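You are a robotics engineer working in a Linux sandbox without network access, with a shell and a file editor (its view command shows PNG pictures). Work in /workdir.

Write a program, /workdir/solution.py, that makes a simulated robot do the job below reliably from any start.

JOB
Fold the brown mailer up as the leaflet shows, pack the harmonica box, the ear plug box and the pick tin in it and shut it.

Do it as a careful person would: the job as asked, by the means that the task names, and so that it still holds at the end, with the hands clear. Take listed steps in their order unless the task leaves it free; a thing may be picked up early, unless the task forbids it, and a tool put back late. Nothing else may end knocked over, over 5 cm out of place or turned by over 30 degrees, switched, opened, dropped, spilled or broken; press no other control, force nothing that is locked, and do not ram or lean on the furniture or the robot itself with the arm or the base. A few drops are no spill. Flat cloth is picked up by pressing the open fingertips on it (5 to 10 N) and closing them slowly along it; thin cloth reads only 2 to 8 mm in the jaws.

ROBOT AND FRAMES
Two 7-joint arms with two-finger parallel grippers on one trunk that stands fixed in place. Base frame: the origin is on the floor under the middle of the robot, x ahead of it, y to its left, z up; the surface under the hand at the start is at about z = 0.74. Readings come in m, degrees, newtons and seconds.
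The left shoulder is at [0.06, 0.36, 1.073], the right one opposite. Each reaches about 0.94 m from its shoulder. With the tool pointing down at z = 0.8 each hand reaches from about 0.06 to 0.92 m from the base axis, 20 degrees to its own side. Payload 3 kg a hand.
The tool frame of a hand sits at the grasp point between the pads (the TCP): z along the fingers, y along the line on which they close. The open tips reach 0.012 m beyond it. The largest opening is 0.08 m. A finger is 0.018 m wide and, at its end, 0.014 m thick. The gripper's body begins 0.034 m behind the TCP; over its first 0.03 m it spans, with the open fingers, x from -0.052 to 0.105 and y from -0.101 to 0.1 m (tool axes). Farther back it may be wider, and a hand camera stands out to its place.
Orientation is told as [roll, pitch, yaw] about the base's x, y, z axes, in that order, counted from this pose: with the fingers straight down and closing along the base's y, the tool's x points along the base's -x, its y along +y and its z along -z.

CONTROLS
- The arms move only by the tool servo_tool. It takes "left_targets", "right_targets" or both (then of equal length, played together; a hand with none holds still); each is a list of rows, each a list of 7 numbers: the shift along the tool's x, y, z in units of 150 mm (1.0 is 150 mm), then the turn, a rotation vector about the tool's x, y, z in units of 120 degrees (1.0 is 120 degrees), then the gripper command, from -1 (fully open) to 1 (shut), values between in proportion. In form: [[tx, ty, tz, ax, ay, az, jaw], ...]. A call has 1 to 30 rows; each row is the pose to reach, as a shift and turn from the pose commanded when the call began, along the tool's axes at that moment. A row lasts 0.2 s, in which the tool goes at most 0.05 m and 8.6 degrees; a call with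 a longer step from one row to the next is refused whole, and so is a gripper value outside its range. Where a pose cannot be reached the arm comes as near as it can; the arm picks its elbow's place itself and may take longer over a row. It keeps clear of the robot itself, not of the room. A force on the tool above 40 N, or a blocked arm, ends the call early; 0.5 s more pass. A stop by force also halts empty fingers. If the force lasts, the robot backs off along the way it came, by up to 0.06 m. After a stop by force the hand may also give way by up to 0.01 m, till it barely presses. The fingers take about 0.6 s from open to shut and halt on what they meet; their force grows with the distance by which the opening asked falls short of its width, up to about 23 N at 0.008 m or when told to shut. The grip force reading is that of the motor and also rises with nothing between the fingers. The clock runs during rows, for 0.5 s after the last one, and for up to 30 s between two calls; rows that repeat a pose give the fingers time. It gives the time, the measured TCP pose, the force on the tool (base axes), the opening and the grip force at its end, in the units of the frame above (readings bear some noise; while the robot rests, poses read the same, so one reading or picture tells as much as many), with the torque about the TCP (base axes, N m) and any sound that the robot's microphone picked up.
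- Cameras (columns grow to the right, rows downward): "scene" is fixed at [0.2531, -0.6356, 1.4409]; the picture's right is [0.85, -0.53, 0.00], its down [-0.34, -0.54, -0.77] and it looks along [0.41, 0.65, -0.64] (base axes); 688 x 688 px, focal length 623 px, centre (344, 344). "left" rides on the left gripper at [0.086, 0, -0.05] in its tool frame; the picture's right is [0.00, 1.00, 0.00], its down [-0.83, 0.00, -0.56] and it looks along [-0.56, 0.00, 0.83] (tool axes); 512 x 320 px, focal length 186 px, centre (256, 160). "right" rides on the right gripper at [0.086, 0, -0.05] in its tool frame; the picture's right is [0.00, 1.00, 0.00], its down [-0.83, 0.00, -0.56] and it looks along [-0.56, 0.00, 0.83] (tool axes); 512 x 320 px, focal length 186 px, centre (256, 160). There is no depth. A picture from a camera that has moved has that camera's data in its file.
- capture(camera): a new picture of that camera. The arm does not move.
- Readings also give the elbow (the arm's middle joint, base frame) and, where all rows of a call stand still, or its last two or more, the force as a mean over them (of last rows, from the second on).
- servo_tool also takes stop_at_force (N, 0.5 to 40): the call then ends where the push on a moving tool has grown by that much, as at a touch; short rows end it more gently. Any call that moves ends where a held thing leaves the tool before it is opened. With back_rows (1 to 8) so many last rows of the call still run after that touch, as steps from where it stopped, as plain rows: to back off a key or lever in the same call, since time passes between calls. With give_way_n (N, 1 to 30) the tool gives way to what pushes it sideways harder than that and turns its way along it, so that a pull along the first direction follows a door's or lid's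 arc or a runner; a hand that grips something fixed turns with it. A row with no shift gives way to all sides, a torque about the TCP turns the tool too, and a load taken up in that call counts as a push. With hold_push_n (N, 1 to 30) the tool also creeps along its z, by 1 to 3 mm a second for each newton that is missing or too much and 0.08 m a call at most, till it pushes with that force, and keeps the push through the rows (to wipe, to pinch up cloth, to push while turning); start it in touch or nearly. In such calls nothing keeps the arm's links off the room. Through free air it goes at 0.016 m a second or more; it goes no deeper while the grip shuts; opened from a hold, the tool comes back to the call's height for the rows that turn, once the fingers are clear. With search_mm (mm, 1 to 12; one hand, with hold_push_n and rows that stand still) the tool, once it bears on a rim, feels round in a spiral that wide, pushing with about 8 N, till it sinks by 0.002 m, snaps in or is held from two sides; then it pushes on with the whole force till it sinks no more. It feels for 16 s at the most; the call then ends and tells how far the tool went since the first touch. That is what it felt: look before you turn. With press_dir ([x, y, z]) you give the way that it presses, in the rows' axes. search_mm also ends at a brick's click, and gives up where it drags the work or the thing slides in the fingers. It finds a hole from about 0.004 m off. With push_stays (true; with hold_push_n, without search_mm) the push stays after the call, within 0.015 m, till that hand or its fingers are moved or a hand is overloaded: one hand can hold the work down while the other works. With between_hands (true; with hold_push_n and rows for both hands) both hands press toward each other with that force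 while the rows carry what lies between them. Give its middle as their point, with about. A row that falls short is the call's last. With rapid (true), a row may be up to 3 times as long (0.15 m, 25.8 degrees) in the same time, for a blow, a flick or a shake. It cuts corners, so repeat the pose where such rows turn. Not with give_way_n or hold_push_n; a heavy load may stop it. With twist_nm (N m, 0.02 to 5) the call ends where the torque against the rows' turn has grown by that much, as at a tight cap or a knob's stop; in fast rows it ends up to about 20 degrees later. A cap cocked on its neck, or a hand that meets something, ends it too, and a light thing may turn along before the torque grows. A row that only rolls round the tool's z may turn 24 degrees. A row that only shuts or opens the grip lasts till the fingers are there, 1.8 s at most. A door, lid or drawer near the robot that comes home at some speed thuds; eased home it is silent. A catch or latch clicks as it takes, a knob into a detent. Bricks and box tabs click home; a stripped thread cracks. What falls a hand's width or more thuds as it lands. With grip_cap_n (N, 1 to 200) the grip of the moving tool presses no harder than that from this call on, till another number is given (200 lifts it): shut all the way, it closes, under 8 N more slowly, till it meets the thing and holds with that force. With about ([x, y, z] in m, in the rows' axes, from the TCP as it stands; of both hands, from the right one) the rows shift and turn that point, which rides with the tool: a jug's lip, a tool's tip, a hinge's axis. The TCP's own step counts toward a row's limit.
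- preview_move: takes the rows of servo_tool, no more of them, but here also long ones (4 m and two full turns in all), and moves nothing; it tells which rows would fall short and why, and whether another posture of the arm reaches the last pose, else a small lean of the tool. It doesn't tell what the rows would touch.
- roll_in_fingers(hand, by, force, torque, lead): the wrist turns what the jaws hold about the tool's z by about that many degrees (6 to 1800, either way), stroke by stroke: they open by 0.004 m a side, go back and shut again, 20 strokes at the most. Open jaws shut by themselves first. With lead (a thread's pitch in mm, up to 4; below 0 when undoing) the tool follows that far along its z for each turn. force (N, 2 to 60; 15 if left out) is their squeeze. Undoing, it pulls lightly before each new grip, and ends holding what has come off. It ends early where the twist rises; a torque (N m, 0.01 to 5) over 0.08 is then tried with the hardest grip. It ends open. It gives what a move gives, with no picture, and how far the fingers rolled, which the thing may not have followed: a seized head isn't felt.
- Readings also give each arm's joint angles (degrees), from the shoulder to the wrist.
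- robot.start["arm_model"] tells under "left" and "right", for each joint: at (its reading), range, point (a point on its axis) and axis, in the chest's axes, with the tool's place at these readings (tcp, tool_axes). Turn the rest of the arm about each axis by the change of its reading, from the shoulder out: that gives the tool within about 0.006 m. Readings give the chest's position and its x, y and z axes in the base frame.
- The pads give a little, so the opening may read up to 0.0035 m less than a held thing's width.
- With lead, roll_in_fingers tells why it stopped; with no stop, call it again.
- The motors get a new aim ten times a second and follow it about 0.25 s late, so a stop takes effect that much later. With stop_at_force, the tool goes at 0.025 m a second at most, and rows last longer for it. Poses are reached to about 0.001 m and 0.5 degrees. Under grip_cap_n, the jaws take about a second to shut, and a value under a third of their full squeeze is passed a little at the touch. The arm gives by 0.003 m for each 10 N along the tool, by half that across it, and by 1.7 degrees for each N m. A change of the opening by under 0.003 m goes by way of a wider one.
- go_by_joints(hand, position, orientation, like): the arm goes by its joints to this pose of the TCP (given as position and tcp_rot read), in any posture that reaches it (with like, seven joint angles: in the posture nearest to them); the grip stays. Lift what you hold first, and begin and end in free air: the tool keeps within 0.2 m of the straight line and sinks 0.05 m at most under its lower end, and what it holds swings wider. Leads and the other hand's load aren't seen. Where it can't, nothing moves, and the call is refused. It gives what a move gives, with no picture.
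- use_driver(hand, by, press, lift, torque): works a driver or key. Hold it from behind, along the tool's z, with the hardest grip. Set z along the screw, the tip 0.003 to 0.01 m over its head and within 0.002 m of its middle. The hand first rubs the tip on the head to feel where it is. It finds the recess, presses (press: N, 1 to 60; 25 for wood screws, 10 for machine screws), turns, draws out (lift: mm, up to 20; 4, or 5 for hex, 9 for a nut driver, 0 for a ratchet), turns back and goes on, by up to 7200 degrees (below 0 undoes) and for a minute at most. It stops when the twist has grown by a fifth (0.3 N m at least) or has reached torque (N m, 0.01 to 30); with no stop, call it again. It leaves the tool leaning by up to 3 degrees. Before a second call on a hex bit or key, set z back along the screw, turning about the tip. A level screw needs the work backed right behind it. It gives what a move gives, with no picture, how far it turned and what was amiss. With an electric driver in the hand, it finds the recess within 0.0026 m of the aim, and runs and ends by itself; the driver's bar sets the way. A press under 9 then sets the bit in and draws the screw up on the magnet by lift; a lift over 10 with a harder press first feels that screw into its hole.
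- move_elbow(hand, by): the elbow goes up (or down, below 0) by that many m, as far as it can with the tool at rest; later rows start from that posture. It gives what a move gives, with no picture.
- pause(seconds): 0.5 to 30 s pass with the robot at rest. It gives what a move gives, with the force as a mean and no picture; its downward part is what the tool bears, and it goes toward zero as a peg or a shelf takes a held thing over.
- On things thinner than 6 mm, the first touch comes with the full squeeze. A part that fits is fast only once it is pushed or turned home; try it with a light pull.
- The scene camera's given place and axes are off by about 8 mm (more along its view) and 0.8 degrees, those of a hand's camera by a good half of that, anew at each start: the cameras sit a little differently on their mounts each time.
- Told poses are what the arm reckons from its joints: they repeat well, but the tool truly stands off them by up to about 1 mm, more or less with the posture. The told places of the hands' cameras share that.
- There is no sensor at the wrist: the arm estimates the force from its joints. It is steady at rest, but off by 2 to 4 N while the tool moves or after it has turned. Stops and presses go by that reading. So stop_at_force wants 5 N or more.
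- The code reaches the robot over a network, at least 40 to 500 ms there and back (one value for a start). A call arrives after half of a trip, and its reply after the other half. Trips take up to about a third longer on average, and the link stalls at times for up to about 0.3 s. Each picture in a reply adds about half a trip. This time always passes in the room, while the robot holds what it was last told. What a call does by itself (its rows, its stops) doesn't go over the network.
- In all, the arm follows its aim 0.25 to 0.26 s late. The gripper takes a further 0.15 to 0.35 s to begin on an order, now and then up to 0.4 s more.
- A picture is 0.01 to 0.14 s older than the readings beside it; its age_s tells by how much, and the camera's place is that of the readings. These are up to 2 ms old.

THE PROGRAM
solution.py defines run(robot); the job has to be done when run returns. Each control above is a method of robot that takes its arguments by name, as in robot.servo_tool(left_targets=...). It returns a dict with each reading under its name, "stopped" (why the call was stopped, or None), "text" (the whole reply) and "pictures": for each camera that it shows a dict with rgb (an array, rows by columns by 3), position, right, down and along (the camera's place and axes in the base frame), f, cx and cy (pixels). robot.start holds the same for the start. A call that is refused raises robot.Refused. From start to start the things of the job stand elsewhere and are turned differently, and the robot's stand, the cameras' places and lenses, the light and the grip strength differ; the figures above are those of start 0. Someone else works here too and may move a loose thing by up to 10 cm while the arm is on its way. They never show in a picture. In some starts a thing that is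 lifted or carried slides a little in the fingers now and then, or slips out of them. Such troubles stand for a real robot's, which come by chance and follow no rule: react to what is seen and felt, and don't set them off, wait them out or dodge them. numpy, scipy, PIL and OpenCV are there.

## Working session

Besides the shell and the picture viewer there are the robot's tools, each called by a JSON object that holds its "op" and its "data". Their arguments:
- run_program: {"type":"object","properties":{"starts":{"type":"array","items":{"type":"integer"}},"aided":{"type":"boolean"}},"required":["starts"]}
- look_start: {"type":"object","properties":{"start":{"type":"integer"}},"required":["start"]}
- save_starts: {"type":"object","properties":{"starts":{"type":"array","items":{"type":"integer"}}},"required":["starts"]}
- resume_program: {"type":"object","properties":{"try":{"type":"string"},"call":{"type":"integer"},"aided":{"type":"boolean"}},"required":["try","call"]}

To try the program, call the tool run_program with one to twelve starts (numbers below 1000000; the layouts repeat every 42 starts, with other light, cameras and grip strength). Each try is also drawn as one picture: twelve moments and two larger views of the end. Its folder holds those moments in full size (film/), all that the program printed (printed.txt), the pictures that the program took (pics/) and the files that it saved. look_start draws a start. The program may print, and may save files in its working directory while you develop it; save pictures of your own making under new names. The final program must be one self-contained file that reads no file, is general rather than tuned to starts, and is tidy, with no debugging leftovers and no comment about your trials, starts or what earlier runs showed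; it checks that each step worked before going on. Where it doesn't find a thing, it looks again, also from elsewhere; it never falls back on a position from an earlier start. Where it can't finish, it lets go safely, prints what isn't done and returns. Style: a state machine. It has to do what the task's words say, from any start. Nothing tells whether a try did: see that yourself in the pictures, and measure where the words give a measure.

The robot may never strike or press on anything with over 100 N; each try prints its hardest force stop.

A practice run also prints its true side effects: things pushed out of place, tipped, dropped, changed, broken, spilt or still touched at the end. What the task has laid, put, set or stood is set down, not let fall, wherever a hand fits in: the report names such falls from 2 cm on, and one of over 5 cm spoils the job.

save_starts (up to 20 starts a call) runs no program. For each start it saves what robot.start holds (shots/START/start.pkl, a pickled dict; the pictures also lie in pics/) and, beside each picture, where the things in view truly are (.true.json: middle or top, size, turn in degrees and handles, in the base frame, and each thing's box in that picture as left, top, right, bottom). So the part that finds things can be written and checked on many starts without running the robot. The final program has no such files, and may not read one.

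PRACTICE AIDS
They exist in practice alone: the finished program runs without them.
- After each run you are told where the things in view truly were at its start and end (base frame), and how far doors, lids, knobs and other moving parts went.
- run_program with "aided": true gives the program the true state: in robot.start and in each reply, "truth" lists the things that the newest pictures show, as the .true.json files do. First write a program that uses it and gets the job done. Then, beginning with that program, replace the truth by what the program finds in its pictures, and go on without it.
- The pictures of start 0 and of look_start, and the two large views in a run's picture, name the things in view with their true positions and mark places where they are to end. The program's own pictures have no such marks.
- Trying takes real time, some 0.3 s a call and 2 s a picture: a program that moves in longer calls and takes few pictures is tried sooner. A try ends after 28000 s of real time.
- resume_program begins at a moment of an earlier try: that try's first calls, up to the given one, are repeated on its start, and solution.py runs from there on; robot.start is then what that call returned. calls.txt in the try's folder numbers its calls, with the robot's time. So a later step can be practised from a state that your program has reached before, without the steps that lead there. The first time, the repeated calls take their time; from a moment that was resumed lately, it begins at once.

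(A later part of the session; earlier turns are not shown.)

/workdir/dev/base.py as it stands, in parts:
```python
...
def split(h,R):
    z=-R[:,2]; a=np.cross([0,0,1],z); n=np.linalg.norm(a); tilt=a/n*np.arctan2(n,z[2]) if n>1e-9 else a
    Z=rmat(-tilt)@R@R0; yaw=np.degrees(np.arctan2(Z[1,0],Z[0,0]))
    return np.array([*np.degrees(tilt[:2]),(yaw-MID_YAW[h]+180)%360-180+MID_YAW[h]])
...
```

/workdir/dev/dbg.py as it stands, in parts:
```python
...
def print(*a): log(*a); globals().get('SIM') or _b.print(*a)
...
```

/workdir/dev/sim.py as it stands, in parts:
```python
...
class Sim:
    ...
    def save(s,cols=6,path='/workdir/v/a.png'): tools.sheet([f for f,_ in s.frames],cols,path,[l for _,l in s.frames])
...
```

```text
truly, parts that move: brown mailer left wall top turns from 90 (shut) to 0 (open) degrees: 0 at the start, -3.2 to 98.1 on the way, 82.3 at the end; brown mailer left outer wall turns from 90 (shut) to 0 (open) degrees: -0 at the start, -3.2 to 90.3 on the way, 89.7 at the end; brown mailer left inner wall turns from 90 (shut) to 0 (open) degrees: 0 at the start, -3.1 to 110.5 on the way, 97.1 at the end; brown mailer left front ear turns from 90 (shut) to 0 (open) degrees: -0 at the start, -0 to 145.4 on the way, 89.4 at the end; brown mailer left back ear turns from 90 (shut) to 0 (open) degrees: 0 at the start, -41.1 to 143.2 on the way, 89.4 at the end; brown mailer front wall turns from 90 (shut) to 0 (open) degrees: -0 at the start, -0 to 117 on the way, 89.8 at the end; brown mailer back wall turns from 90 (shut) to 0 (open) degrees: -0 at the start, -0 to 151.7 on the way, 90.6 at the end; brown mailer left lid wing turns from 90 (shut) to 0 (open) degrees: 0 at the start, -1.5 to 159.4 on the way, 93.4 at the end
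The mailer is folded, packed and shut.

start 261: the program ran to its end; ended at 658 s after 287 calls; force stops 0; side effects: none; picture: runs/079_start261/film.png
truly, at the start (base frame, m): brown mailer middle [0.57, 0.158, 0.741], turned -63.0 degrees; harmonica box middle [0.65, -0.136, 0.751], turned -178.0 degrees; brown mailer inside top [0.574, 0.16, 0.743], turned -63.0 degrees; ear plug box middle [0.527, -0.108, 0.749], turned 51.0 degrees; pick tin middle [0.755, -0.039, 0.748], turned -159.0 degrees; brown mailer left outer wall middle [0.514, 0.27, 0.741], turned to -0.0 degrees (shut 90.0, open 0.0); brown mailer left wall top middle [0.496, 0.306, 0.741], turned to 0.0 degrees (shut 90.0, open 0.0); brown mailer left front ear middle [0.447, 0.216, 0.741], turned to -0.0 degrees (shut 90.0, open 0.0); brown mailer left inner wall middle [0.478, 0.34, 0.741], turned to 0.0 degrees (shut 90.0, open 0.0); folded blue baby shirt middle [0.645, -0.295, 0.77], turned -89.0 degrees; brown mailer left back ear middle [0.597, 0.291, 0.741], turned to 0.0 degrees (shut 90.0, open 0.0); brown mailer front wall middle [0.494, 0.12, 0.741], turned to -0.0 degrees (shut 90.0, open 0.0); folded grey baby shirt middle [0.653, -0.292, 0.75], turned -91.0 degrees; brown mailer back wall middle [0.647, 0.197, 0.741], turned to -0.0 degrees (shut 90.0, open 0.0); mailer leaflet middle [0.899, -0.225, 0.873], turned -90.0 degrees; brown mailer left lid wing middle [0.674, 0.327, 0.741], turned to 0.0 degrees (shut 90.0, open 0.0)
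truly, at the end (base frame, m): brown mailer lid middle [0.554, 0.205, 0.812], turned to 91.9 degrees (shut 90.0, open 0.0); brown mailer left wall top middle [0.469, 0.21, 0.815], turned to 81.9 degrees (shut 90.0, open 0.0); brown mailer back wall middle [0.557, 0.252, 0.778], turned to 90.9 degrees (shut 90.0, open 0.0); brown mailer right wall top middle [0.639, 0.199, 0.815], turned to 81.9 degrees (shut 90.0, open 0.0); brown mailer left inner wall middle [0.472, 0.209, 0.78], turned to 97.5 degrees (shut 90.0, open 0.0); brown mailer left outer wall middle [0.465, 0.21, 0.778], turned to 89.7 degrees (shut 90.0, open 0.0); brown mailer right inner wall middle [0.635, 0.199, 0.78], turned to 97.5 degrees (shut 90.0, open 0.0); brown mailer right outer wall middle [0.642, 0.198, 0.778], turned to 89.7 degrees (shut 90.0, open 0.0); brown mailer tuck flap middle [0.551, 0.158, 0.777], turned to 87.8 degrees (shut 90.0, open 0.0); brown mailer front wall middle [0.55, 0.155, 0.778], turned to 89.5 degrees (shut 90.0, open 0.0); folded blue baby shirt middle [0.645, -0.295, 0.77], turned -89.0 degrees; folded grey baby shirt middle [0.653, -0.292, 0.75], turned -91.0 degrees
truly, parts that move: brown mailer left outer wall turns from 90 (shut) to 0 (open) degrees: -0 at the start, -3.2 to 90.3 on the way, 89.7 at the end; brown mailer left wall top turns from 90 (shut) to 0 (open) degrees: 0 at the start, -3 to 97.2 on the way, 81.9 at the end; brown mailer left front ear turns from 90 (shut) to 0 (open) degrees: -0 at the start, -0 to 147.2 on the way, 89.4 at the end; brown mailer left inner wall turns from 90 (shut) to 0 (open) degrees: 0 at the start, -2.9 to 111.1 on the way, 97.5 at the end; brown mailer left back ear turns from 90 (shut) to 0 (open) degrees: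 0 at the start, -37.8 to 143.4 on the way, 89.4 at the end; brown mailer front wall turns from 90 (shut) to 0 (open) degrees: -0 at the start, -0 to 117.5 on the way, 89.5 at the end; brown mailer back wall turns from 90 (shut) to 0 (open) degrees: -0 at the start, -0 to 150.9 on the way, 90.9 at the end; brown mailer left lid wing turns from 90 (shut) to 0 (open) degrees: 0 at the start, -1.5 to 158.9 on the way, 94.1 at the end
The mailer is folded, packed and shut.

start 262: the program ran to its end; ended at 674 s after 290 calls; force stops 0; side effects: none; picture: runs/079_start262/film.png
truly, at the start (base frame, m): brown mailer middle [0.551, 0.141, 0.741], turned -92.0 degrees; harmonica box middle [0.626, -0.137, 0.751], turned -153.0 degrees; brown mailer inside top [0.555, 0.14, 0.743], turned -92.0 degrees; ear plug box middle [0.429, -0.114, 0.749], turned 112.0 degrees; pick tin middle [0.623, -0.046, 0.748], turned -23.0 degrees; folded blue baby shirt middle [0.545, -0.295, 0.77], turned -89.0 degrees; folded grey baby shirt middle [0.553, -0.292, 0.75], turned -91.0 degrees; mailer leaflet middle [0.799, -0.225, 0.873], turned -90.0 degrees; brown mailer left wall top middle [0.556, 0.305, 0.741], turned to 0.0 degrees (shut 90.0, open 0.0); brown mailer left outer wall middle [0.555, 0.266, 0.741], turned to -0.0 degrees (shut 90.0, open 0.0); brown mailer left inner wall middle [0.557, 0.344, 0.741], turned to 0.0 degrees (shut 90.0, open 0.0); brown mailer left back ear middle [0.638, 0.244, 0.741], turned to 0.0 degrees (shut 90.0, open 0.0); brown mailer left front ear middle [0.47, 0.25, 0.741], turned to -0.0 degrees (shut 90.0, open 0.0); brown mailer right inner wall middle [0.544, -0.063, 0.741], turned to 0.0 degrees (shut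 90.0, open 0.0); brown mailer right wall top middle [0.545, -0.024, 0.741], turned to 0.0 degrees (shut 90.0, open 0.0); brown mailer left lid wing middle [0.722, 0.239, 0.741], turned to 0.0 degrees (shut 90.0, open 0.0)
truly, at the end (base frame, m): brown mailer lid middle [0.481, 0.208, 0.812], turned to 91.9 degrees (shut 90.0, open 0.0); brown mailer left wall top middle [0.396, 0.214, 0.815], turned to 82.8 degrees (shut 90.0, open 0.0); brown mailer back wall middle [0.485, 0.255, 0.778], turned to 90.9 degrees (shut 90.0, open 0.0); brown mailer right wall top middle [0.566, 0.2, 0.815], turned to 84.1 degrees (shut 90.0, open 0.0); brown mailer left lid wing middle [0.407, 0.216, 0.786], turned to 94.9 degrees (shut 90.0, open 0.0); brown mailer left inner wall middle [0.4, 0.214, 0.78], turned to 96.6 degrees (shut 90.0, open 0.0); brown mailer left outer wall middle [0.393, 0.214, 0.778], turned to 89.7 degrees (shut 90.0, open 0.0); brown mailer right inner wall middle [0.562, 0.201, 0.78], turned to 95.3 degrees (shut 90.0, open 0.0); brown mailer right outer wall middle [0.569, 0.2, 0.778], turned to 89.7 degrees (shut 90.0, open 0.0); brown mailer left front ear middle [0.394, 0.186, 0.777], turned to 89.4 degrees (shut 90.0, open 0.0); brown mailer tuck flap middle [0.477, 0.161, 0.777], turned to 87.8 degrees (shut 90.0, open 0.0); brown mailer front wall middle [0.477, 0.158, 0.778], turned to 89.4 degrees (shut 90.0, open 0.0); folded blue baby shirt middle [0.545, -0.295, 0.77], turned -89.0 degrees; folded grey baby shirt middle [0.553, -0.292, 0.75], turned -91.0 degrees; mailer leaflet middle [0.799, -0.225, 0.873], turned -90.0 degrees
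truly, parts that move: brown mailer left wall top turns from 90 (shut) to 0 (open) degrees: 0 at the start, -3.1 to 97.9 on the way, 82.8 at the end; brown mailer left outer wall turns from 90 (shut) to 0 (open) degrees: -0 at the start, -3 to 90.3 on the way, 89.7 at the end; brown mailer left inner wall turns from 90 (shut) to 0 (open) degrees: 0 at the start, -2.9 to 110.6 on the way, 96.6 at the end; brown mailer left back ear turns from 90 (shut) to 0 (open) degrees: 0 at the start, -45.7 to 141.1 on the way, 89.4 at the end; brown mailer left front ear turns from 90 (shut) to 0 (open) degrees: -0 at the start, -0 to 148.4 on the way, 89.4 at the end; brown mailer right inner wall turns from 90 (shut) to 0 (open) degrees: 0 at the start, -1.2 to 104.4 on the way, 95.3 at the end; brown mailer right wall top turns from 90 (shut) to 0 (open) degrees: 0 at the start, -1.4 to 98.8 on the way, 84.1 at the end; brown mailer left lid wing turns from 90 (shut) to 0 (open) degrees: 0 at the start, -1.5 to 161 on the way, 94.9 at the end
The mailer is folded, packed and shut.

start 264: the program ran to its end; ended at 714 s after 286 calls; force stops 0; side effects: none; picture: runs/079_start264/film.png
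truly, at the start (base frame, m): brown mailer middle [0.554, 0.12, 0.741], turned -94.0 degrees; harmonica box middle [0.584, -0.172, 0.751], turned -6.0 degrees; brown mailer inside top [0.558, 0.12, 0.743], turned -94.0 degrees; ear plug box middle [0.465, -0.167, 0.749], turned 110.0 degrees; pick tin middle [0.659, -0.076, 0.748], turned 173.0 degrees; brown mailer left outer wall middle [0.562, 0.245, 0.741], turned to -0.0 degrees (shut 90.0, open 0.0); brown mailer left front ear middle [0.477, 0.232, 0.741], turned to -0.0 degrees (shut 90.0, open 0.0); brown mailer left wall top middle [0.565, 0.285, 0.741], turned to 0.0 degrees (shut 90.0, open 0.0); brown mailer left inner wall middle [0.568, 0.324, 0.741], turned to 0.0 degrees (shut 90.0, open 0.0); brown mailer front wall middle [0.469, 0.126, 0.741], turned to -0.0 degrees (shut 90.0, open 0.0); brown mailer left back ear middle [0.645, 0.221, 0.741], turned to 0.0 degrees (shut 90.0, open 0.0); brown mailer right inner wall middle [0.541, -0.083, 0.741], turned to 0.0 degrees (shut 90.0, open 0.0); brown mailer back wall middle [0.64, 0.115, 0.741], turned to -0.0 degrees (shut 90.0, open 0.0); folded blue baby shirt middle [0.595, -0.345, 0.77], turned -89.0 degrees; brown mailer right wall top middle [0.543, -0.044, 0.741], turned to 0.0 degrees (shut 90.0, open 0.0); folded grey baby shirt middle [0.603, -0.342, 0.75], turned -91.0 degrees
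truly, at the end (base frame, m): brown mailer lid middle [0.514, 0.206, 0.812], turned to 92.2 degrees (shut 90.0, open 0.0); brown mailer left wall top middle [0.429, 0.213, 0.815], turned to 80.9 degrees (shut 90.0, open 0.0); brown mailer back wall middle [0.518, 0.254, 0.778], turned to 90.6 degrees (shut 90.0, open 0.0); brown mailer right wall top middle [0.599, 0.198, 0.815], turned to 82.2 degrees (shut 90.0, open 0.0); brown mailer left lid wing middle [0.439, 0.215, 0.786], turned to 93.4 degrees (shut 90.0, open 0.0); brown mailer left inner wall middle [0.433, 0.212, 0.78], turned to 98.4 degrees (shut 90.0, open 0.0); brown mailer left outer wall middle [0.425, 0.213, 0.778], turned to 89.7 degrees (shut 90.0, open 0.0); brown mailer right inner wall middle [0.595, 0.199, 0.78], turned to 97.2 degrees (shut 90.0, open 0.0); brown mailer right outer wall middle [0.602, 0.198, 0.778], turned to 89.7 degrees (shut 90.0, open 0.0); brown mailer left front ear middle [0.427, 0.185, 0.777], turned to 89.4 degrees (shut 90.0, open 0.0); brown mailer tuck flap middle [0.51, 0.16, 0.777], turned to 87.4 degrees (shut 90.0, open 0.0); brown mailer front wall middle [0.51, 0.157, 0.778], turned to 89.8 degrees (shut 90.0, open 0.0); folded blue baby shirt middle [0.595, -0.345, 0.77], turned -89.0 degrees; folded grey baby shirt middle [0.603, -0.342, 0.75], turned -91.0 degrees
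truly, parts that move: brown mailer left outer wall turns from 90 (shut) to 0 (open) degrees: -0 at the start, -2.4 to 90.3 on the way, 89.7 at the end; brown mailer left front ear turns from 90 (shut) to 0 (open) degrees: -0 at the start, -0 to 151.8 on the way, 89.4 at the end; brown mailer left wall top turns from 90 (shut) to 0 (open) degrees: 0 at the start, -4.3 to 95 on the way, 80.9 at the end; brown mailer left inner wall turns from 90 (shut) to 0 (open) degrees: 0 at the start, -4.2 to 110.5 on the way, 98.4 at the end; brown mailer front wall turns from 90 (shut) to 0 (open) degrees: -0 at the start, -0 to 117.5 on the way, 89.8 at the end; brown mailer left back ear turns from 90 (shut) to 0 (open) degrees: 0 at the start, -38 to 141.6 on the way, 89.4 at the end; brown mailer right inner wall turns from 90 (shut) to 0 (open) degrees: 0 at the start, -1.2 to 106.9 on the way, 97.2 at the end; brown mailer back wall turns from 90 (shut) to 0 (open) degrees: -0 at the start, -0 to 150.9 on the way, 90.6 at the end
The mailer is folded, packed and shut.

start 266: the program ran to its end; ended at 738 s after 301 calls; force stops 0; side effects: none; picture: runs/079_start266/film.png
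truly, at the start (base frame, m): brown mailer middle [0.538, 0.067, 0.741], turned 15.0 degrees; harmonica box middle [0.481, -0.146, 0.751], turned 87.0 degrees; brown mailer inside top [0.537, 0.071, 0.743], turned 15.0 degrees; ear plug box middle [0.358, -0.156, 0.749], turned -72.0 degrees; pick tin middle [0.587, -0.135, 0.748], turned -30.0 degrees; folded blue baby shirt middle [0.495, -0.345, 0.77], turned -89.0 degrees; folded grey baby shirt middle [0.503, -0.342, 0.75], turned -91.0 degrees; mailer leaflet middle [0.749, -0.265, 0.873], turned -89.0 degrees; brown mailer right lid wing middle [0.595, 0.256, 0.741], turned to 0.0 degrees (shut 90.0, open 0.0); brown mailer left front ear middle [0.457, -0.041, 0.741], turned to -0.0 degrees (shut 90.0, open 0.0); brown mailer right back ear middle [0.62, 0.176, 0.741], turned to 0.0 degrees (shut 90.0, open 0.0); brown mailer lid middle [0.495, 0.231, 0.741], turned to -0.0 degrees (shut 90.0, open 0.0); brown mailer front wall middle [0.56, -0.015, 0.741], turned to -0.0 degrees (shut 90.0, open 0.0); brown mailer back wall middle [0.516, 0.15, 0.741], turned to -0.0 degrees (shut 90.0, open 0.0); brown mailer right outer wall middle [0.659, 0.099, 0.741], turned to -0.0 degrees (shut 90.0, open 0.0); brown mailer right wall top middle [0.698, 0.109, 0.741], turned to 0.0 degrees (shut 90.0, open 0.0)
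truly, at the end (base frame, m): brown mailer lid middle [0.479, 0.205, 0.812], turned to 91.9 degrees (shut 90.0, open 0.0); brown mailer left wall top middle [0.394, 0.212, 0.815], turned to 81.6 degrees (shut 90.0, open 0.0); brown mailer back wall middle [0.483, 0.253, 0.778], turned to 90.8 degrees (shut 90.0, open 0.0); brown mailer right wall top middle [0.564, 0.198, 0.815], turned to 83.3 degrees (shut 90.0, open 0.0); brown mailer left lid wing middle [0.405, 0.214, 0.786], turned to 95.3 degrees (shut 90.0, open 0.0); brown mailer left inner wall middle [0.398, 0.211, 0.78], turned to 97.7 degrees (shut 90.0, open 0.0); brown mailer left outer wall middle [0.391, 0.212, 0.778], turned to 89.7 degrees (shut 90.0, open 0.0); brown mailer right inner wall middle [0.56, 0.198, 0.78], turned to 96.1 degrees (shut 90.0, open 0.0); brown mailer right outer wall middle [0.567, 0.198, 0.778], turned to 89.7 degrees (shut 90.0, open 0.0); brown mailer left front ear middle [0.392, 0.184, 0.777], turned to 89.4 degrees (shut 90.0, open 0.0); brown mailer tuck flap middle [0.475, 0.159, 0.777], turned to 87.7 degrees (shut 90.0, open 0.0); brown mailer front wall middle [0.475, 0.156, 0.778], turned to 89.5 degrees (shut 90.0, open 0.0); folded blue baby shirt middle [0.495, -0.345, 0.77], turned -89.0 degrees; folded grey baby shirt middle [0.503, -0.342, 0.75], turned -91.0 degrees; mailer leaflet middle [0.749, -0.265, 0.873], turned -89.0 degrees
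truly, parts that move: brown mailer right lid wing turns from 90 (shut) to 0 (open) degrees: 0 at the start, -1.5 to 158 on the way, 93.5 at the end; brown mailer left front ear turns from 90 (shut) to 0 (open) degrees: -0 at the start, -0 to 149.6 on the way, 89.4 at the end; brown mailer right back ear turns from 90 (shut) to 0 (open) degrees: 0 at the start, -37.8 to 140.1 on the way, 89.4 at the end; brown mailer lid turns from 90 (shut) to 0 (open) degrees: -0 at the start, -112.4 to 92 on the way, 91.9 at the end; brown mailer front wall turns from 90 (shut) to 0 (open) degrees: -0 at the start, -0 to 116.9 on the way, 89.5 at the end; brown mailer back wall turns from 90 (shut) to 0 (open) degrees: -0 at the start, -0.1 to 150.9 on the way, 90.8 at the end; brown mailer right outer wall turns from 90 (shut) to 0 (open) degrees: -0 at the start, -2.7 to 90.3 on the way, 89.7 at the end; brown mailer right wall top turns from 90 (shut) to 0 (open) degrees: 0 at the start, -1.9 to 98.4 on the way, 83.3 at the end
The mailer is folded, packed and shut.

start 272: the program ran to its end; ended at 757 s after 312 calls; force stops 0; side effects: none; picture: runs/079_start272/film.png
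truly, at the start (base frame, m): brown mailer middle [0.642, 0.135, 0.741], turned 50.0 degrees; harmonica box middle [0.508, -0.142, 0.751], turned -10.0 degrees; brown mailer inside top [0.638, 0.138, 0.743], turned 50.0 degrees; ear plug box middle [0.399, -0.068, 0.749], turned -60.0 degrees; pick tin middle [0.619, -0.084, 0.748], turned -3.0 degrees; mailer leaflet middle [0.787, -0.277, 0.873], turned -90.0 degrees; folded blue baby shirt middle [0.545, -0.345, 0.77], turned -89.0 degrees; folded grey baby shirt middle [0.553, -0.342, 0.75], turned -91.0 degrees; brown mailer lid middle [0.512, 0.244, 0.741], turned to -0.0 degrees (shut 90.0, open 0.0); brown mailer back wall middle [0.576, 0.19, 0.741], turned to -0.0 degrees (shut 90.0, open 0.0); brown mailer left lid wing middle [0.446, 0.164, 0.741], turned to 0.0 degrees (shut 90.0, open 0.0); brown mailer left back ear middle [0.509, 0.108, 0.741], turned to 0.0 degrees (shut 90.0, open 0.0); brown mailer tuck flap middle [0.451, 0.296, 0.741], turned to -0.0 degrees (shut 90.0, open 0.0); brown mailer right lid wing middle [0.58, 0.323, 0.741], turned to 0.0 degrees (shut 90.0, open 0.0); brown mailer left outer wall middle [0.561, 0.04, 0.741], turned to -0.0 degrees (shut 90.0, open 0.0); brown mailer right back ear middle [0.646, 0.271, 0.741], turned to 0.0 degrees (shut 90.0, open 0.0)
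truly, at the end (base frame, m): brown mailer middle [0.48, 0.203, 0.741], turned -4.0 degrees; brown mailer lid middle [0.48, 0.204, 0.812], turned to 91.9 degrees (shut 90.0, open 0.0); brown mailer left wall top middle [0.395, 0.209, 0.815], turned to 83.1 degrees (shut 90.0, open 0.0); brown mailer back wall middle [0.484, 0.251, 0.778], turned to 90.8 degrees (shut 90.0, open 0.0); brown mailer right wall top middle [0.565, 0.196, 0.815], turned to 81.5 degrees (shut 90.0, open 0.0); brown mailer left lid wing middle [0.405, 0.212, 0.786], turned to 93.6 degrees (shut 90.0, open 0.0); brown mailer left inner wall middle [0.399, 0.209, 0.78], turned to 96.3 degrees (shut 90.0, open 0.0); brown mailer left outer wall middle [0.392, 0.21, 0.778], turned to 89.7 degrees (shut 90.0, open 0.0); brown mailer right inner wall middle [0.561, 0.197, 0.78], turned to 97.9 degrees (shut 90.0, open 0.0); brown mailer right outer wall middle [0.569, 0.196, 0.778], turned to 89.7 degrees (shut 90.0, open 0.0); brown mailer left front ear middle [0.393, 0.182, 0.777], turned to 89.4 degrees (shut 90.0, open 0.0); brown mailer tuck flap middle [0.477, 0.157, 0.777], turned to 87.7 degrees (shut 90.0, open 0.0); brown mailer front wall middle [0.477, 0.154, 0.778], turned to 89.6 degrees (shut 90.0, open 0.0); folded blue baby shirt middle [0.545, -0.345, 0.77], turned -89.0 degrees; folded grey baby shirt middle [0.553, -0.342, 0.75], turned -91.0 degrees; mailer leaflet middle [0.787, -0.277, 0.873], turned -90.0 degrees
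truly, parts that move: brown mailer lid turns from 90 (shut) to 0 (open) degrees: -0 at the start, -114.2 to 92 on the way, 91.9 at the end; brown mailer back wall turns from 90 (shut) to 0 (open) degrees: -0 at the start, -0 to 152.5 on the way, 90.8 at the end; brown mailer left lid wing turns from 90 (shut) to 0 (open) degrees: 0 at the start, -1.5 to 161.1 on the way, 93.6 at the end; brown mailer left back ear turns from 90 (shut) to 0 (open) degrees: 0 at the start, -44.1 to 144.7 on the way, 89.4 at the end; brown mailer tuck flap turns from 90 (shut) to 0 (open) degrees: -0 at the start, -0 to 129.1 on the way, 87.7 at the end; brown mailer right lid wing turns from 90 (shut) to 0 (open) degrees: 0 at the start, -1.5 to 158.2 on the way, 93.9 at the end; brown mailer left outer wall turns from 90 (shut) to 0 (open) degrees: -0 at the start, -0.8 to 90.3 on the way, 89.7 at the end; brown mailer right back ear turns from 90 (shut) to 0 (open) degrees: 0 at the start, -44.1 to 141.3 on the way, 89.4 at the end
The mailer is folded, packed and shut.

start 274: the program ran to its end; ended at 637 s after 289 calls; force stops 0; side effects: none; picture: runs/079_start274/film.png
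truly, at the start (base frame, m): brown mailer middle [0.574, 0.204, 0.741], turned -90.0 degrees; harmonica box middle [0.663, -0.144, 0.751], turned 8.0 degrees; brown mailer inside top [0.578, 0.204, 0.743], turned -90.0 degrees; ear plug box middle [0.507, -0.151, 0.749], turned 92.0 degrees; pick tin middle [0.694, 0.009, 0.748], turned -120.0 degrees; brown mailer front wall middle [0.489, 0.204, 0.741], turned to -0.0 degrees (shut 90.0, open 0.0); brown mailer left front ear middle [0.49, 0.31, 0.741], turned to -0.0 degrees (shut 90.0, open 0.0); brown mailer left outer wall middle [0.574, 0.329, 0.741], turned to -0.0 degrees (shut 90.0, open 0.0); brown mailer back wall middle [0.66, 0.204, 0.741], turned to -0.0 degrees (shut 90.0, open 0.0); brown mailer left wall top middle [0.574, 0.369, 0.741], turned to -0.0 degrees (shut 90.0, open 0.0); brown mailer left back ear middle [0.658, 0.31, 0.741], turned to 0.0 degrees (shut 90.0, open 0.0); brown mailer right front ear middle [0.49, 0.097, 0.741], turned to -0.0 degrees (shut 90.0, open 0.0); folded blue baby shirt middle [0.645, -0.295, 0.77], turned -89.0 degrees; brown mailer right outer wall middle [0.574, 0.079, 0.741], turned to -0.0 degrees (shut 90.0, open 0.0); brown mailer left inner wall middle [0.574, 0.407, 0.741], turned to -0.0 degrees (shut 90.0, open 0.0); brown mailer right back ear middle [0.658, 0.097, 0.741], turned to 0.0 degrees (shut 90.0, open 0.0)
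truly, at the end (base frame, m): brown mailer lid middle [0.556, 0.203, 0.812], turned to 91.8 degrees (shut 90.0, open 0.0); brown mailer left wall top middle [0.471, 0.207, 0.815], turned to 80.2 degrees (shut 90.0, open 0.0); brown mailer back wall middle [0.559, 0.251, 0.778], turned to 91.0 degrees (shut 90.0, open 0.0); brown mailer right wall top middle [0.641, 0.198, 0.815], turned to 81.5 degrees (shut 90.0, open 0.0); brown mailer left inner wall middle [0.475, 0.207, 0.78], turned to 99.1 degrees (shut 90.0, open 0.0); brown mailer left outer wall middle [0.468, 0.207, 0.778], turned to 89.7 degrees (shut 90.0, open 0.0); brown mailer right inner wall middle [0.637, 0.198, 0.78], turned to 97.8 degrees (shut 90.0, open 0.0); brown mailer right outer wall middle [0.645, 0.198, 0.778], turned to 89.7 degrees (shut 90.0, open 0.0); brown mailer tuck flap middle [0.554, 0.156, 0.777], turned to 87.8 degrees (shut 90.0, open 0.0); brown mailer front wall middle [0.553, 0.153, 0.778], turned to 89.4 degrees (shut 90.0, open 0.0); folded blue baby shirt middle [0.645, -0.295, 0.77], turned -89.0 degrees; folded grey baby shirt middle [0.653, -0.292, 0.75], turned -91.0 degrees
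truly, parts that move: brown mailer front wall turns from 90 (shut) to 0 (open) degrees: -0 at the start, -0 to 118.6 on the way, 89.4 at the end; brown mailer left front ear turns from 90 (shut) to 0 (open) degrees: -0 at the start, -0 to 149.1 on the way, 89.4 at the end; brown mailer left outer wall turns from 90 (shut) to 0 (open) degrees: -0 at the start, -2.7 to 90.3 on the way, 89.7 at the end; brown mailer back wall turns from 90 (shut) to 0 (open) degrees: -0 at the start, -0 to 150.8 on the way, 91 at the end; brown mailer left wall top turns from 90 (shut) to 0 (open) degrees: -0 at the start, -2.8 to 95.1 on the way, 80.2 at the end; brown mailer left back ear turns from 90 (shut) to 0 (open) degrees: 0 at the start, -37.3 to 141.1 on the way, 89.4 at the end; brown mailer right front ear turns from 90 (shut) to 0 (open) degrees: -0 at the start, -0 to 146.4 on the way, 89.4 at the end; brown mailer right outer wall turns from 90 (shut) to 0 (open) degrees: -0 at the start, -2.5 to 90.3 on the way, 89.7 at the end
The mailer is folded, packed and shut.
```

```bash
cd /workdir && cat src/*.py | cmp - solution.py && echo same && wc -l solution.py && ls runs | grep '^079' && ls runs/079_start274 && ls runs/079_start274/pics | grep right.png | tail -8
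```

```text
same
1779 solution.py
079_start253
079_start257
079_start258
079_start259
079_start261
079_start262
079_start264
079_start266
079_start272
079_start274
079_start313
079_start335
calls.txt
film
film.png
pics
printed.txt
solution.py
292_right.png
294_right.png
299_right.png
304_right.png
310_right.png
318_right.png
324_right.png
331_right.png
```

```bash
cd /workdir && for d in runs/079_*; do echo "== $d"; cat $d/printed.txt | tail -12; done
```

```text
== runs/079_start253
The mailer is folded, packed and shut.
== runs/079_start257
The mailer is folded, packed and shut.
== runs/079_start258
The mailer is folded, packed and shut.
== runs/079_start259
The mailer is folded, packed and shut.
== runs/079_start261
The mailer is folded, packed and shut.
== runs/079_start262
The mailer is folded, packed and shut.
== runs/079_start264
The mailer is folded, packed and shut.
== runs/079_start266
The mailer is folded, packed and shut.
== runs/079_start272
The mailer is folded, packed and shut.
== runs/079_start274
The mailer is folded, packed and shut.
== runs/079_start313
The mailer is folded, packed and shut.
== runs/079_start335
The mailer is folded, packed and shut.
```

```bash
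cd /workdir && for d in runs/079_*; do cmp $d/solution.py solution.py || echo diff $d; done; cat > /tmp/mont.py <<'E'
import glob
from PIL import Image, ImageDraw
ds=sorted(glob.glob('runs/079_*'))
W,H=512,320
m=Image.new('RGB',(W*3,H*4))
for i,d in enumerate(ds):
    fs=sorted(glob.glob(d+'/pics/*_right.png'))
    im=Image.open(fs[-5]).convert('RGB')
    ImageDraw.Draw(im).text((5,5),d[9:]+' '+fs[-5][-13:],fill=(255,0,0))
    m.paste(im,((i%3)*W,(i//3)*H))
m.save('/tmp/inbox079.png')
m=Image.new('RGB',(4*460,3*460))
for i,d in enumerate(ds):
    fs=sorted(glob.glob(d+'/pics/*_scene.png'))
    im=Image.open(fs[-1]).convert('RGB').resize((460,460))
    ImageDraw.Draw(im).text((5,5),d[9:]+' '+fs[-1][-13:],fill=(255,0,0))
    m.paste(im,((i%4)*460,(i//4)*460))
m.save('/tmp/end079.png')
E
dev/py /tmp/mont.py; for d in runs/079_*; do echo $d $(wc -l < $d/calls.txt) $(tail -1 $d/calls.txt | cut -c1-80); done; ls runs/079_start274/film
```

```text
runs/079_start253 288 288 641.7 s servo_tool
runs/079_start257 337 337 842.1 s servo_tool
runs/079_start258 302 302 738.4 s servo_tool
runs/079_start259 299 299 708.3 s servo_tool
runs/079_start261 287 287 658.2 s servo_tool
runs/079_start262 290 290 674.2 s servo_tool
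runs/079_start264 286 286 713.7 s servo_tool
runs/079_start266 301 301 738.0 s servo_tool
runs/079_start272 312 312 757.0 s servo_tool
runs/079_start274 289 289 636.7 s servo_tool
runs/079_start313 286 286 636.8 s servo_tool
runs/079_start335 299 299 678.0 s servo_tool
00_0s.png
01_26s.png
02_55s.png
03_89s.png
04_119s.png
05_155s.png
06_203s.png
07_264s.png
08_332s.png
09_435s.png
10_538s.png
11_637s.png
```

View /workdir/runs/079_start274/film.png

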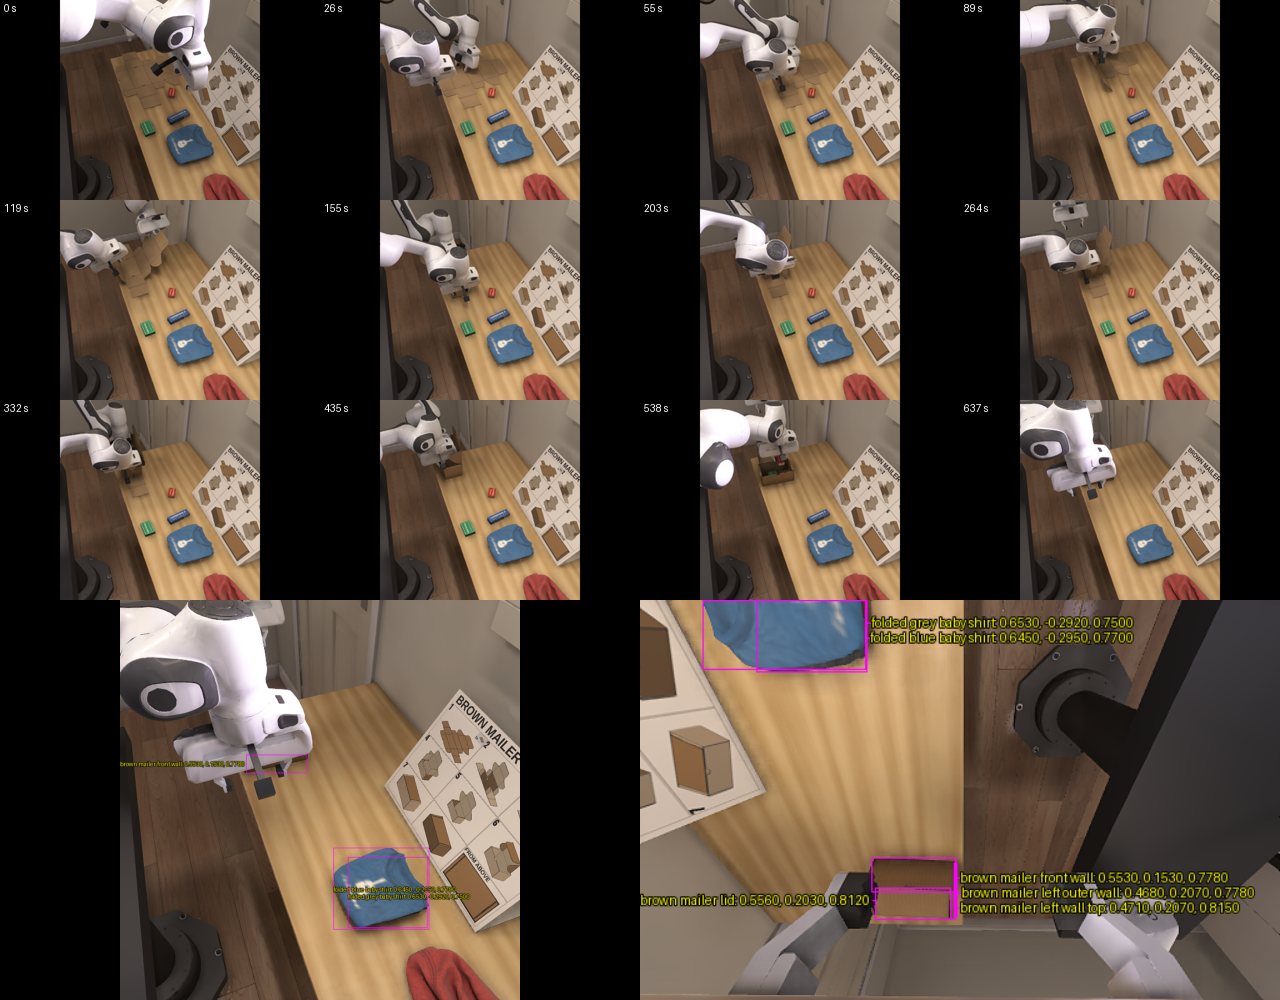

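View /tmp/inbox079.png

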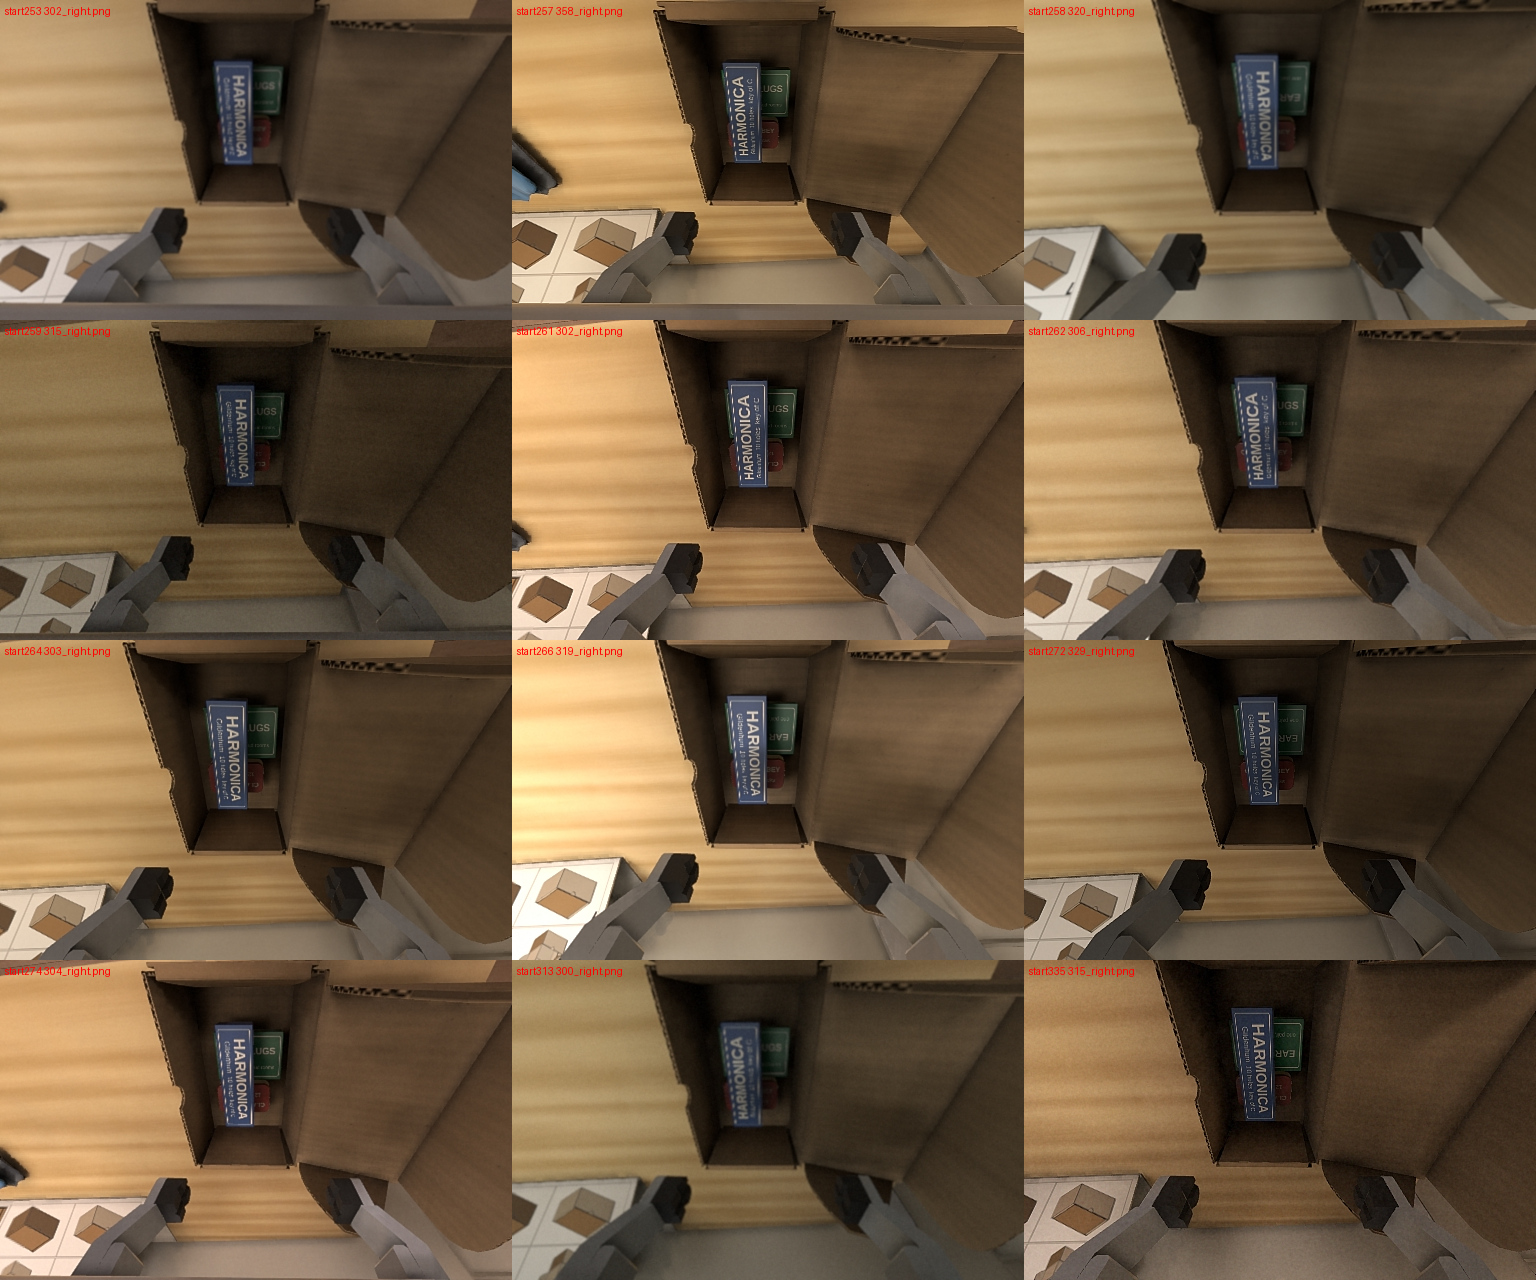

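```bash
cd /workdir && head -5 runs/079_start257/calls.txt; grep -il -E 'left the|slip|thud|stopp' runs/079_*/calls.txt; for d in runs/079_*; do echo $d $(ls $d/pics/*_right.png | wc -l) $(ls $d/pics/*_left.png | wc -l) $(ls $d/pics/*_scene.png | wc -l); done
cat > /tmp/mont2.py <<'E'
import glob,sys
from PIL import Image, ImageDraw
for s in sys.argv[1:]:
    fs=sorted(glob.glob(f'runs/079_start{s}/pics/*.png'))
    W,H=256,160
    n=len(fs); cols=7
    m=Image.new('RGB',(W*cols,H*((n+cols-1)//cols)))
    for i,f in enumerate(fs):
        im=Image.open(f).convert('RGB').resize((W,H))
        ImageDraw.Draw(im).text((3,3),f.split('/')[-1],fill=(255,0,0))
        m.paste(im,((i%cols)*W,(i//cols)*H))
    m.save(f'/tmp/all{s}.png'); print(s,n,m.size)
E
dev/py /tmp/mont2.py 257 272
```

```text
1 1.7 s servo_tool
2 5.5 s go_by_joints
3 7.5 s servo_tool
4 10.4 s go_by_joints
5 10.7 s capture
runs/079_start253 50 39 1
runs/079_start257 59 46 1
runs/079_start258 53 39 1
runs/079_start259 53 39 1
runs/079_start261 50 39 1
runs/079_start262 50 39 1
runs/079_start264 50 39 1
runs/079_start266 52 41 1
runs/079_start272 54 44 1
runs/079_start274 50 39 1
runs/079_start313 50 39 1
runs/079_start335 53 39 1
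257 106 (1792, 2560)
272 99 (1792, 2400)
```

```bash
cd /workdir && cat > /tmp/mont3.py <<'E'
import glob,sys
from PIL import Image, ImageDraw
ss=sys.argv[2:]
W,H=192,120
cols=10; per=3
m=Image.new('RGB',(W*cols,H*per*len(ss)))
for k,s in enumerate(ss):
    fs=sorted(glob.glob(f'runs/079_start{s}/pics/*_right.png'))[-33:-3]
    for i,f in enumerate(fs):
        im=Image.open(f).convert('RGB').resize((W,H))
        ImageDraw.Draw(im).text((3,3),s+' '+f.split('/')[-1][:3],fill=(255,0,0))
        m.paste(im,((i%cols)*W,(k*per+i//cols)*H))
m.save(sys.argv[1])
E
dev/py /tmp/mont3.py /tmp/pk1.png 257 258 259; dev/py /tmp/mont3.py /tmp/pk2.png 266 272 335
```

```text
(no output)
```

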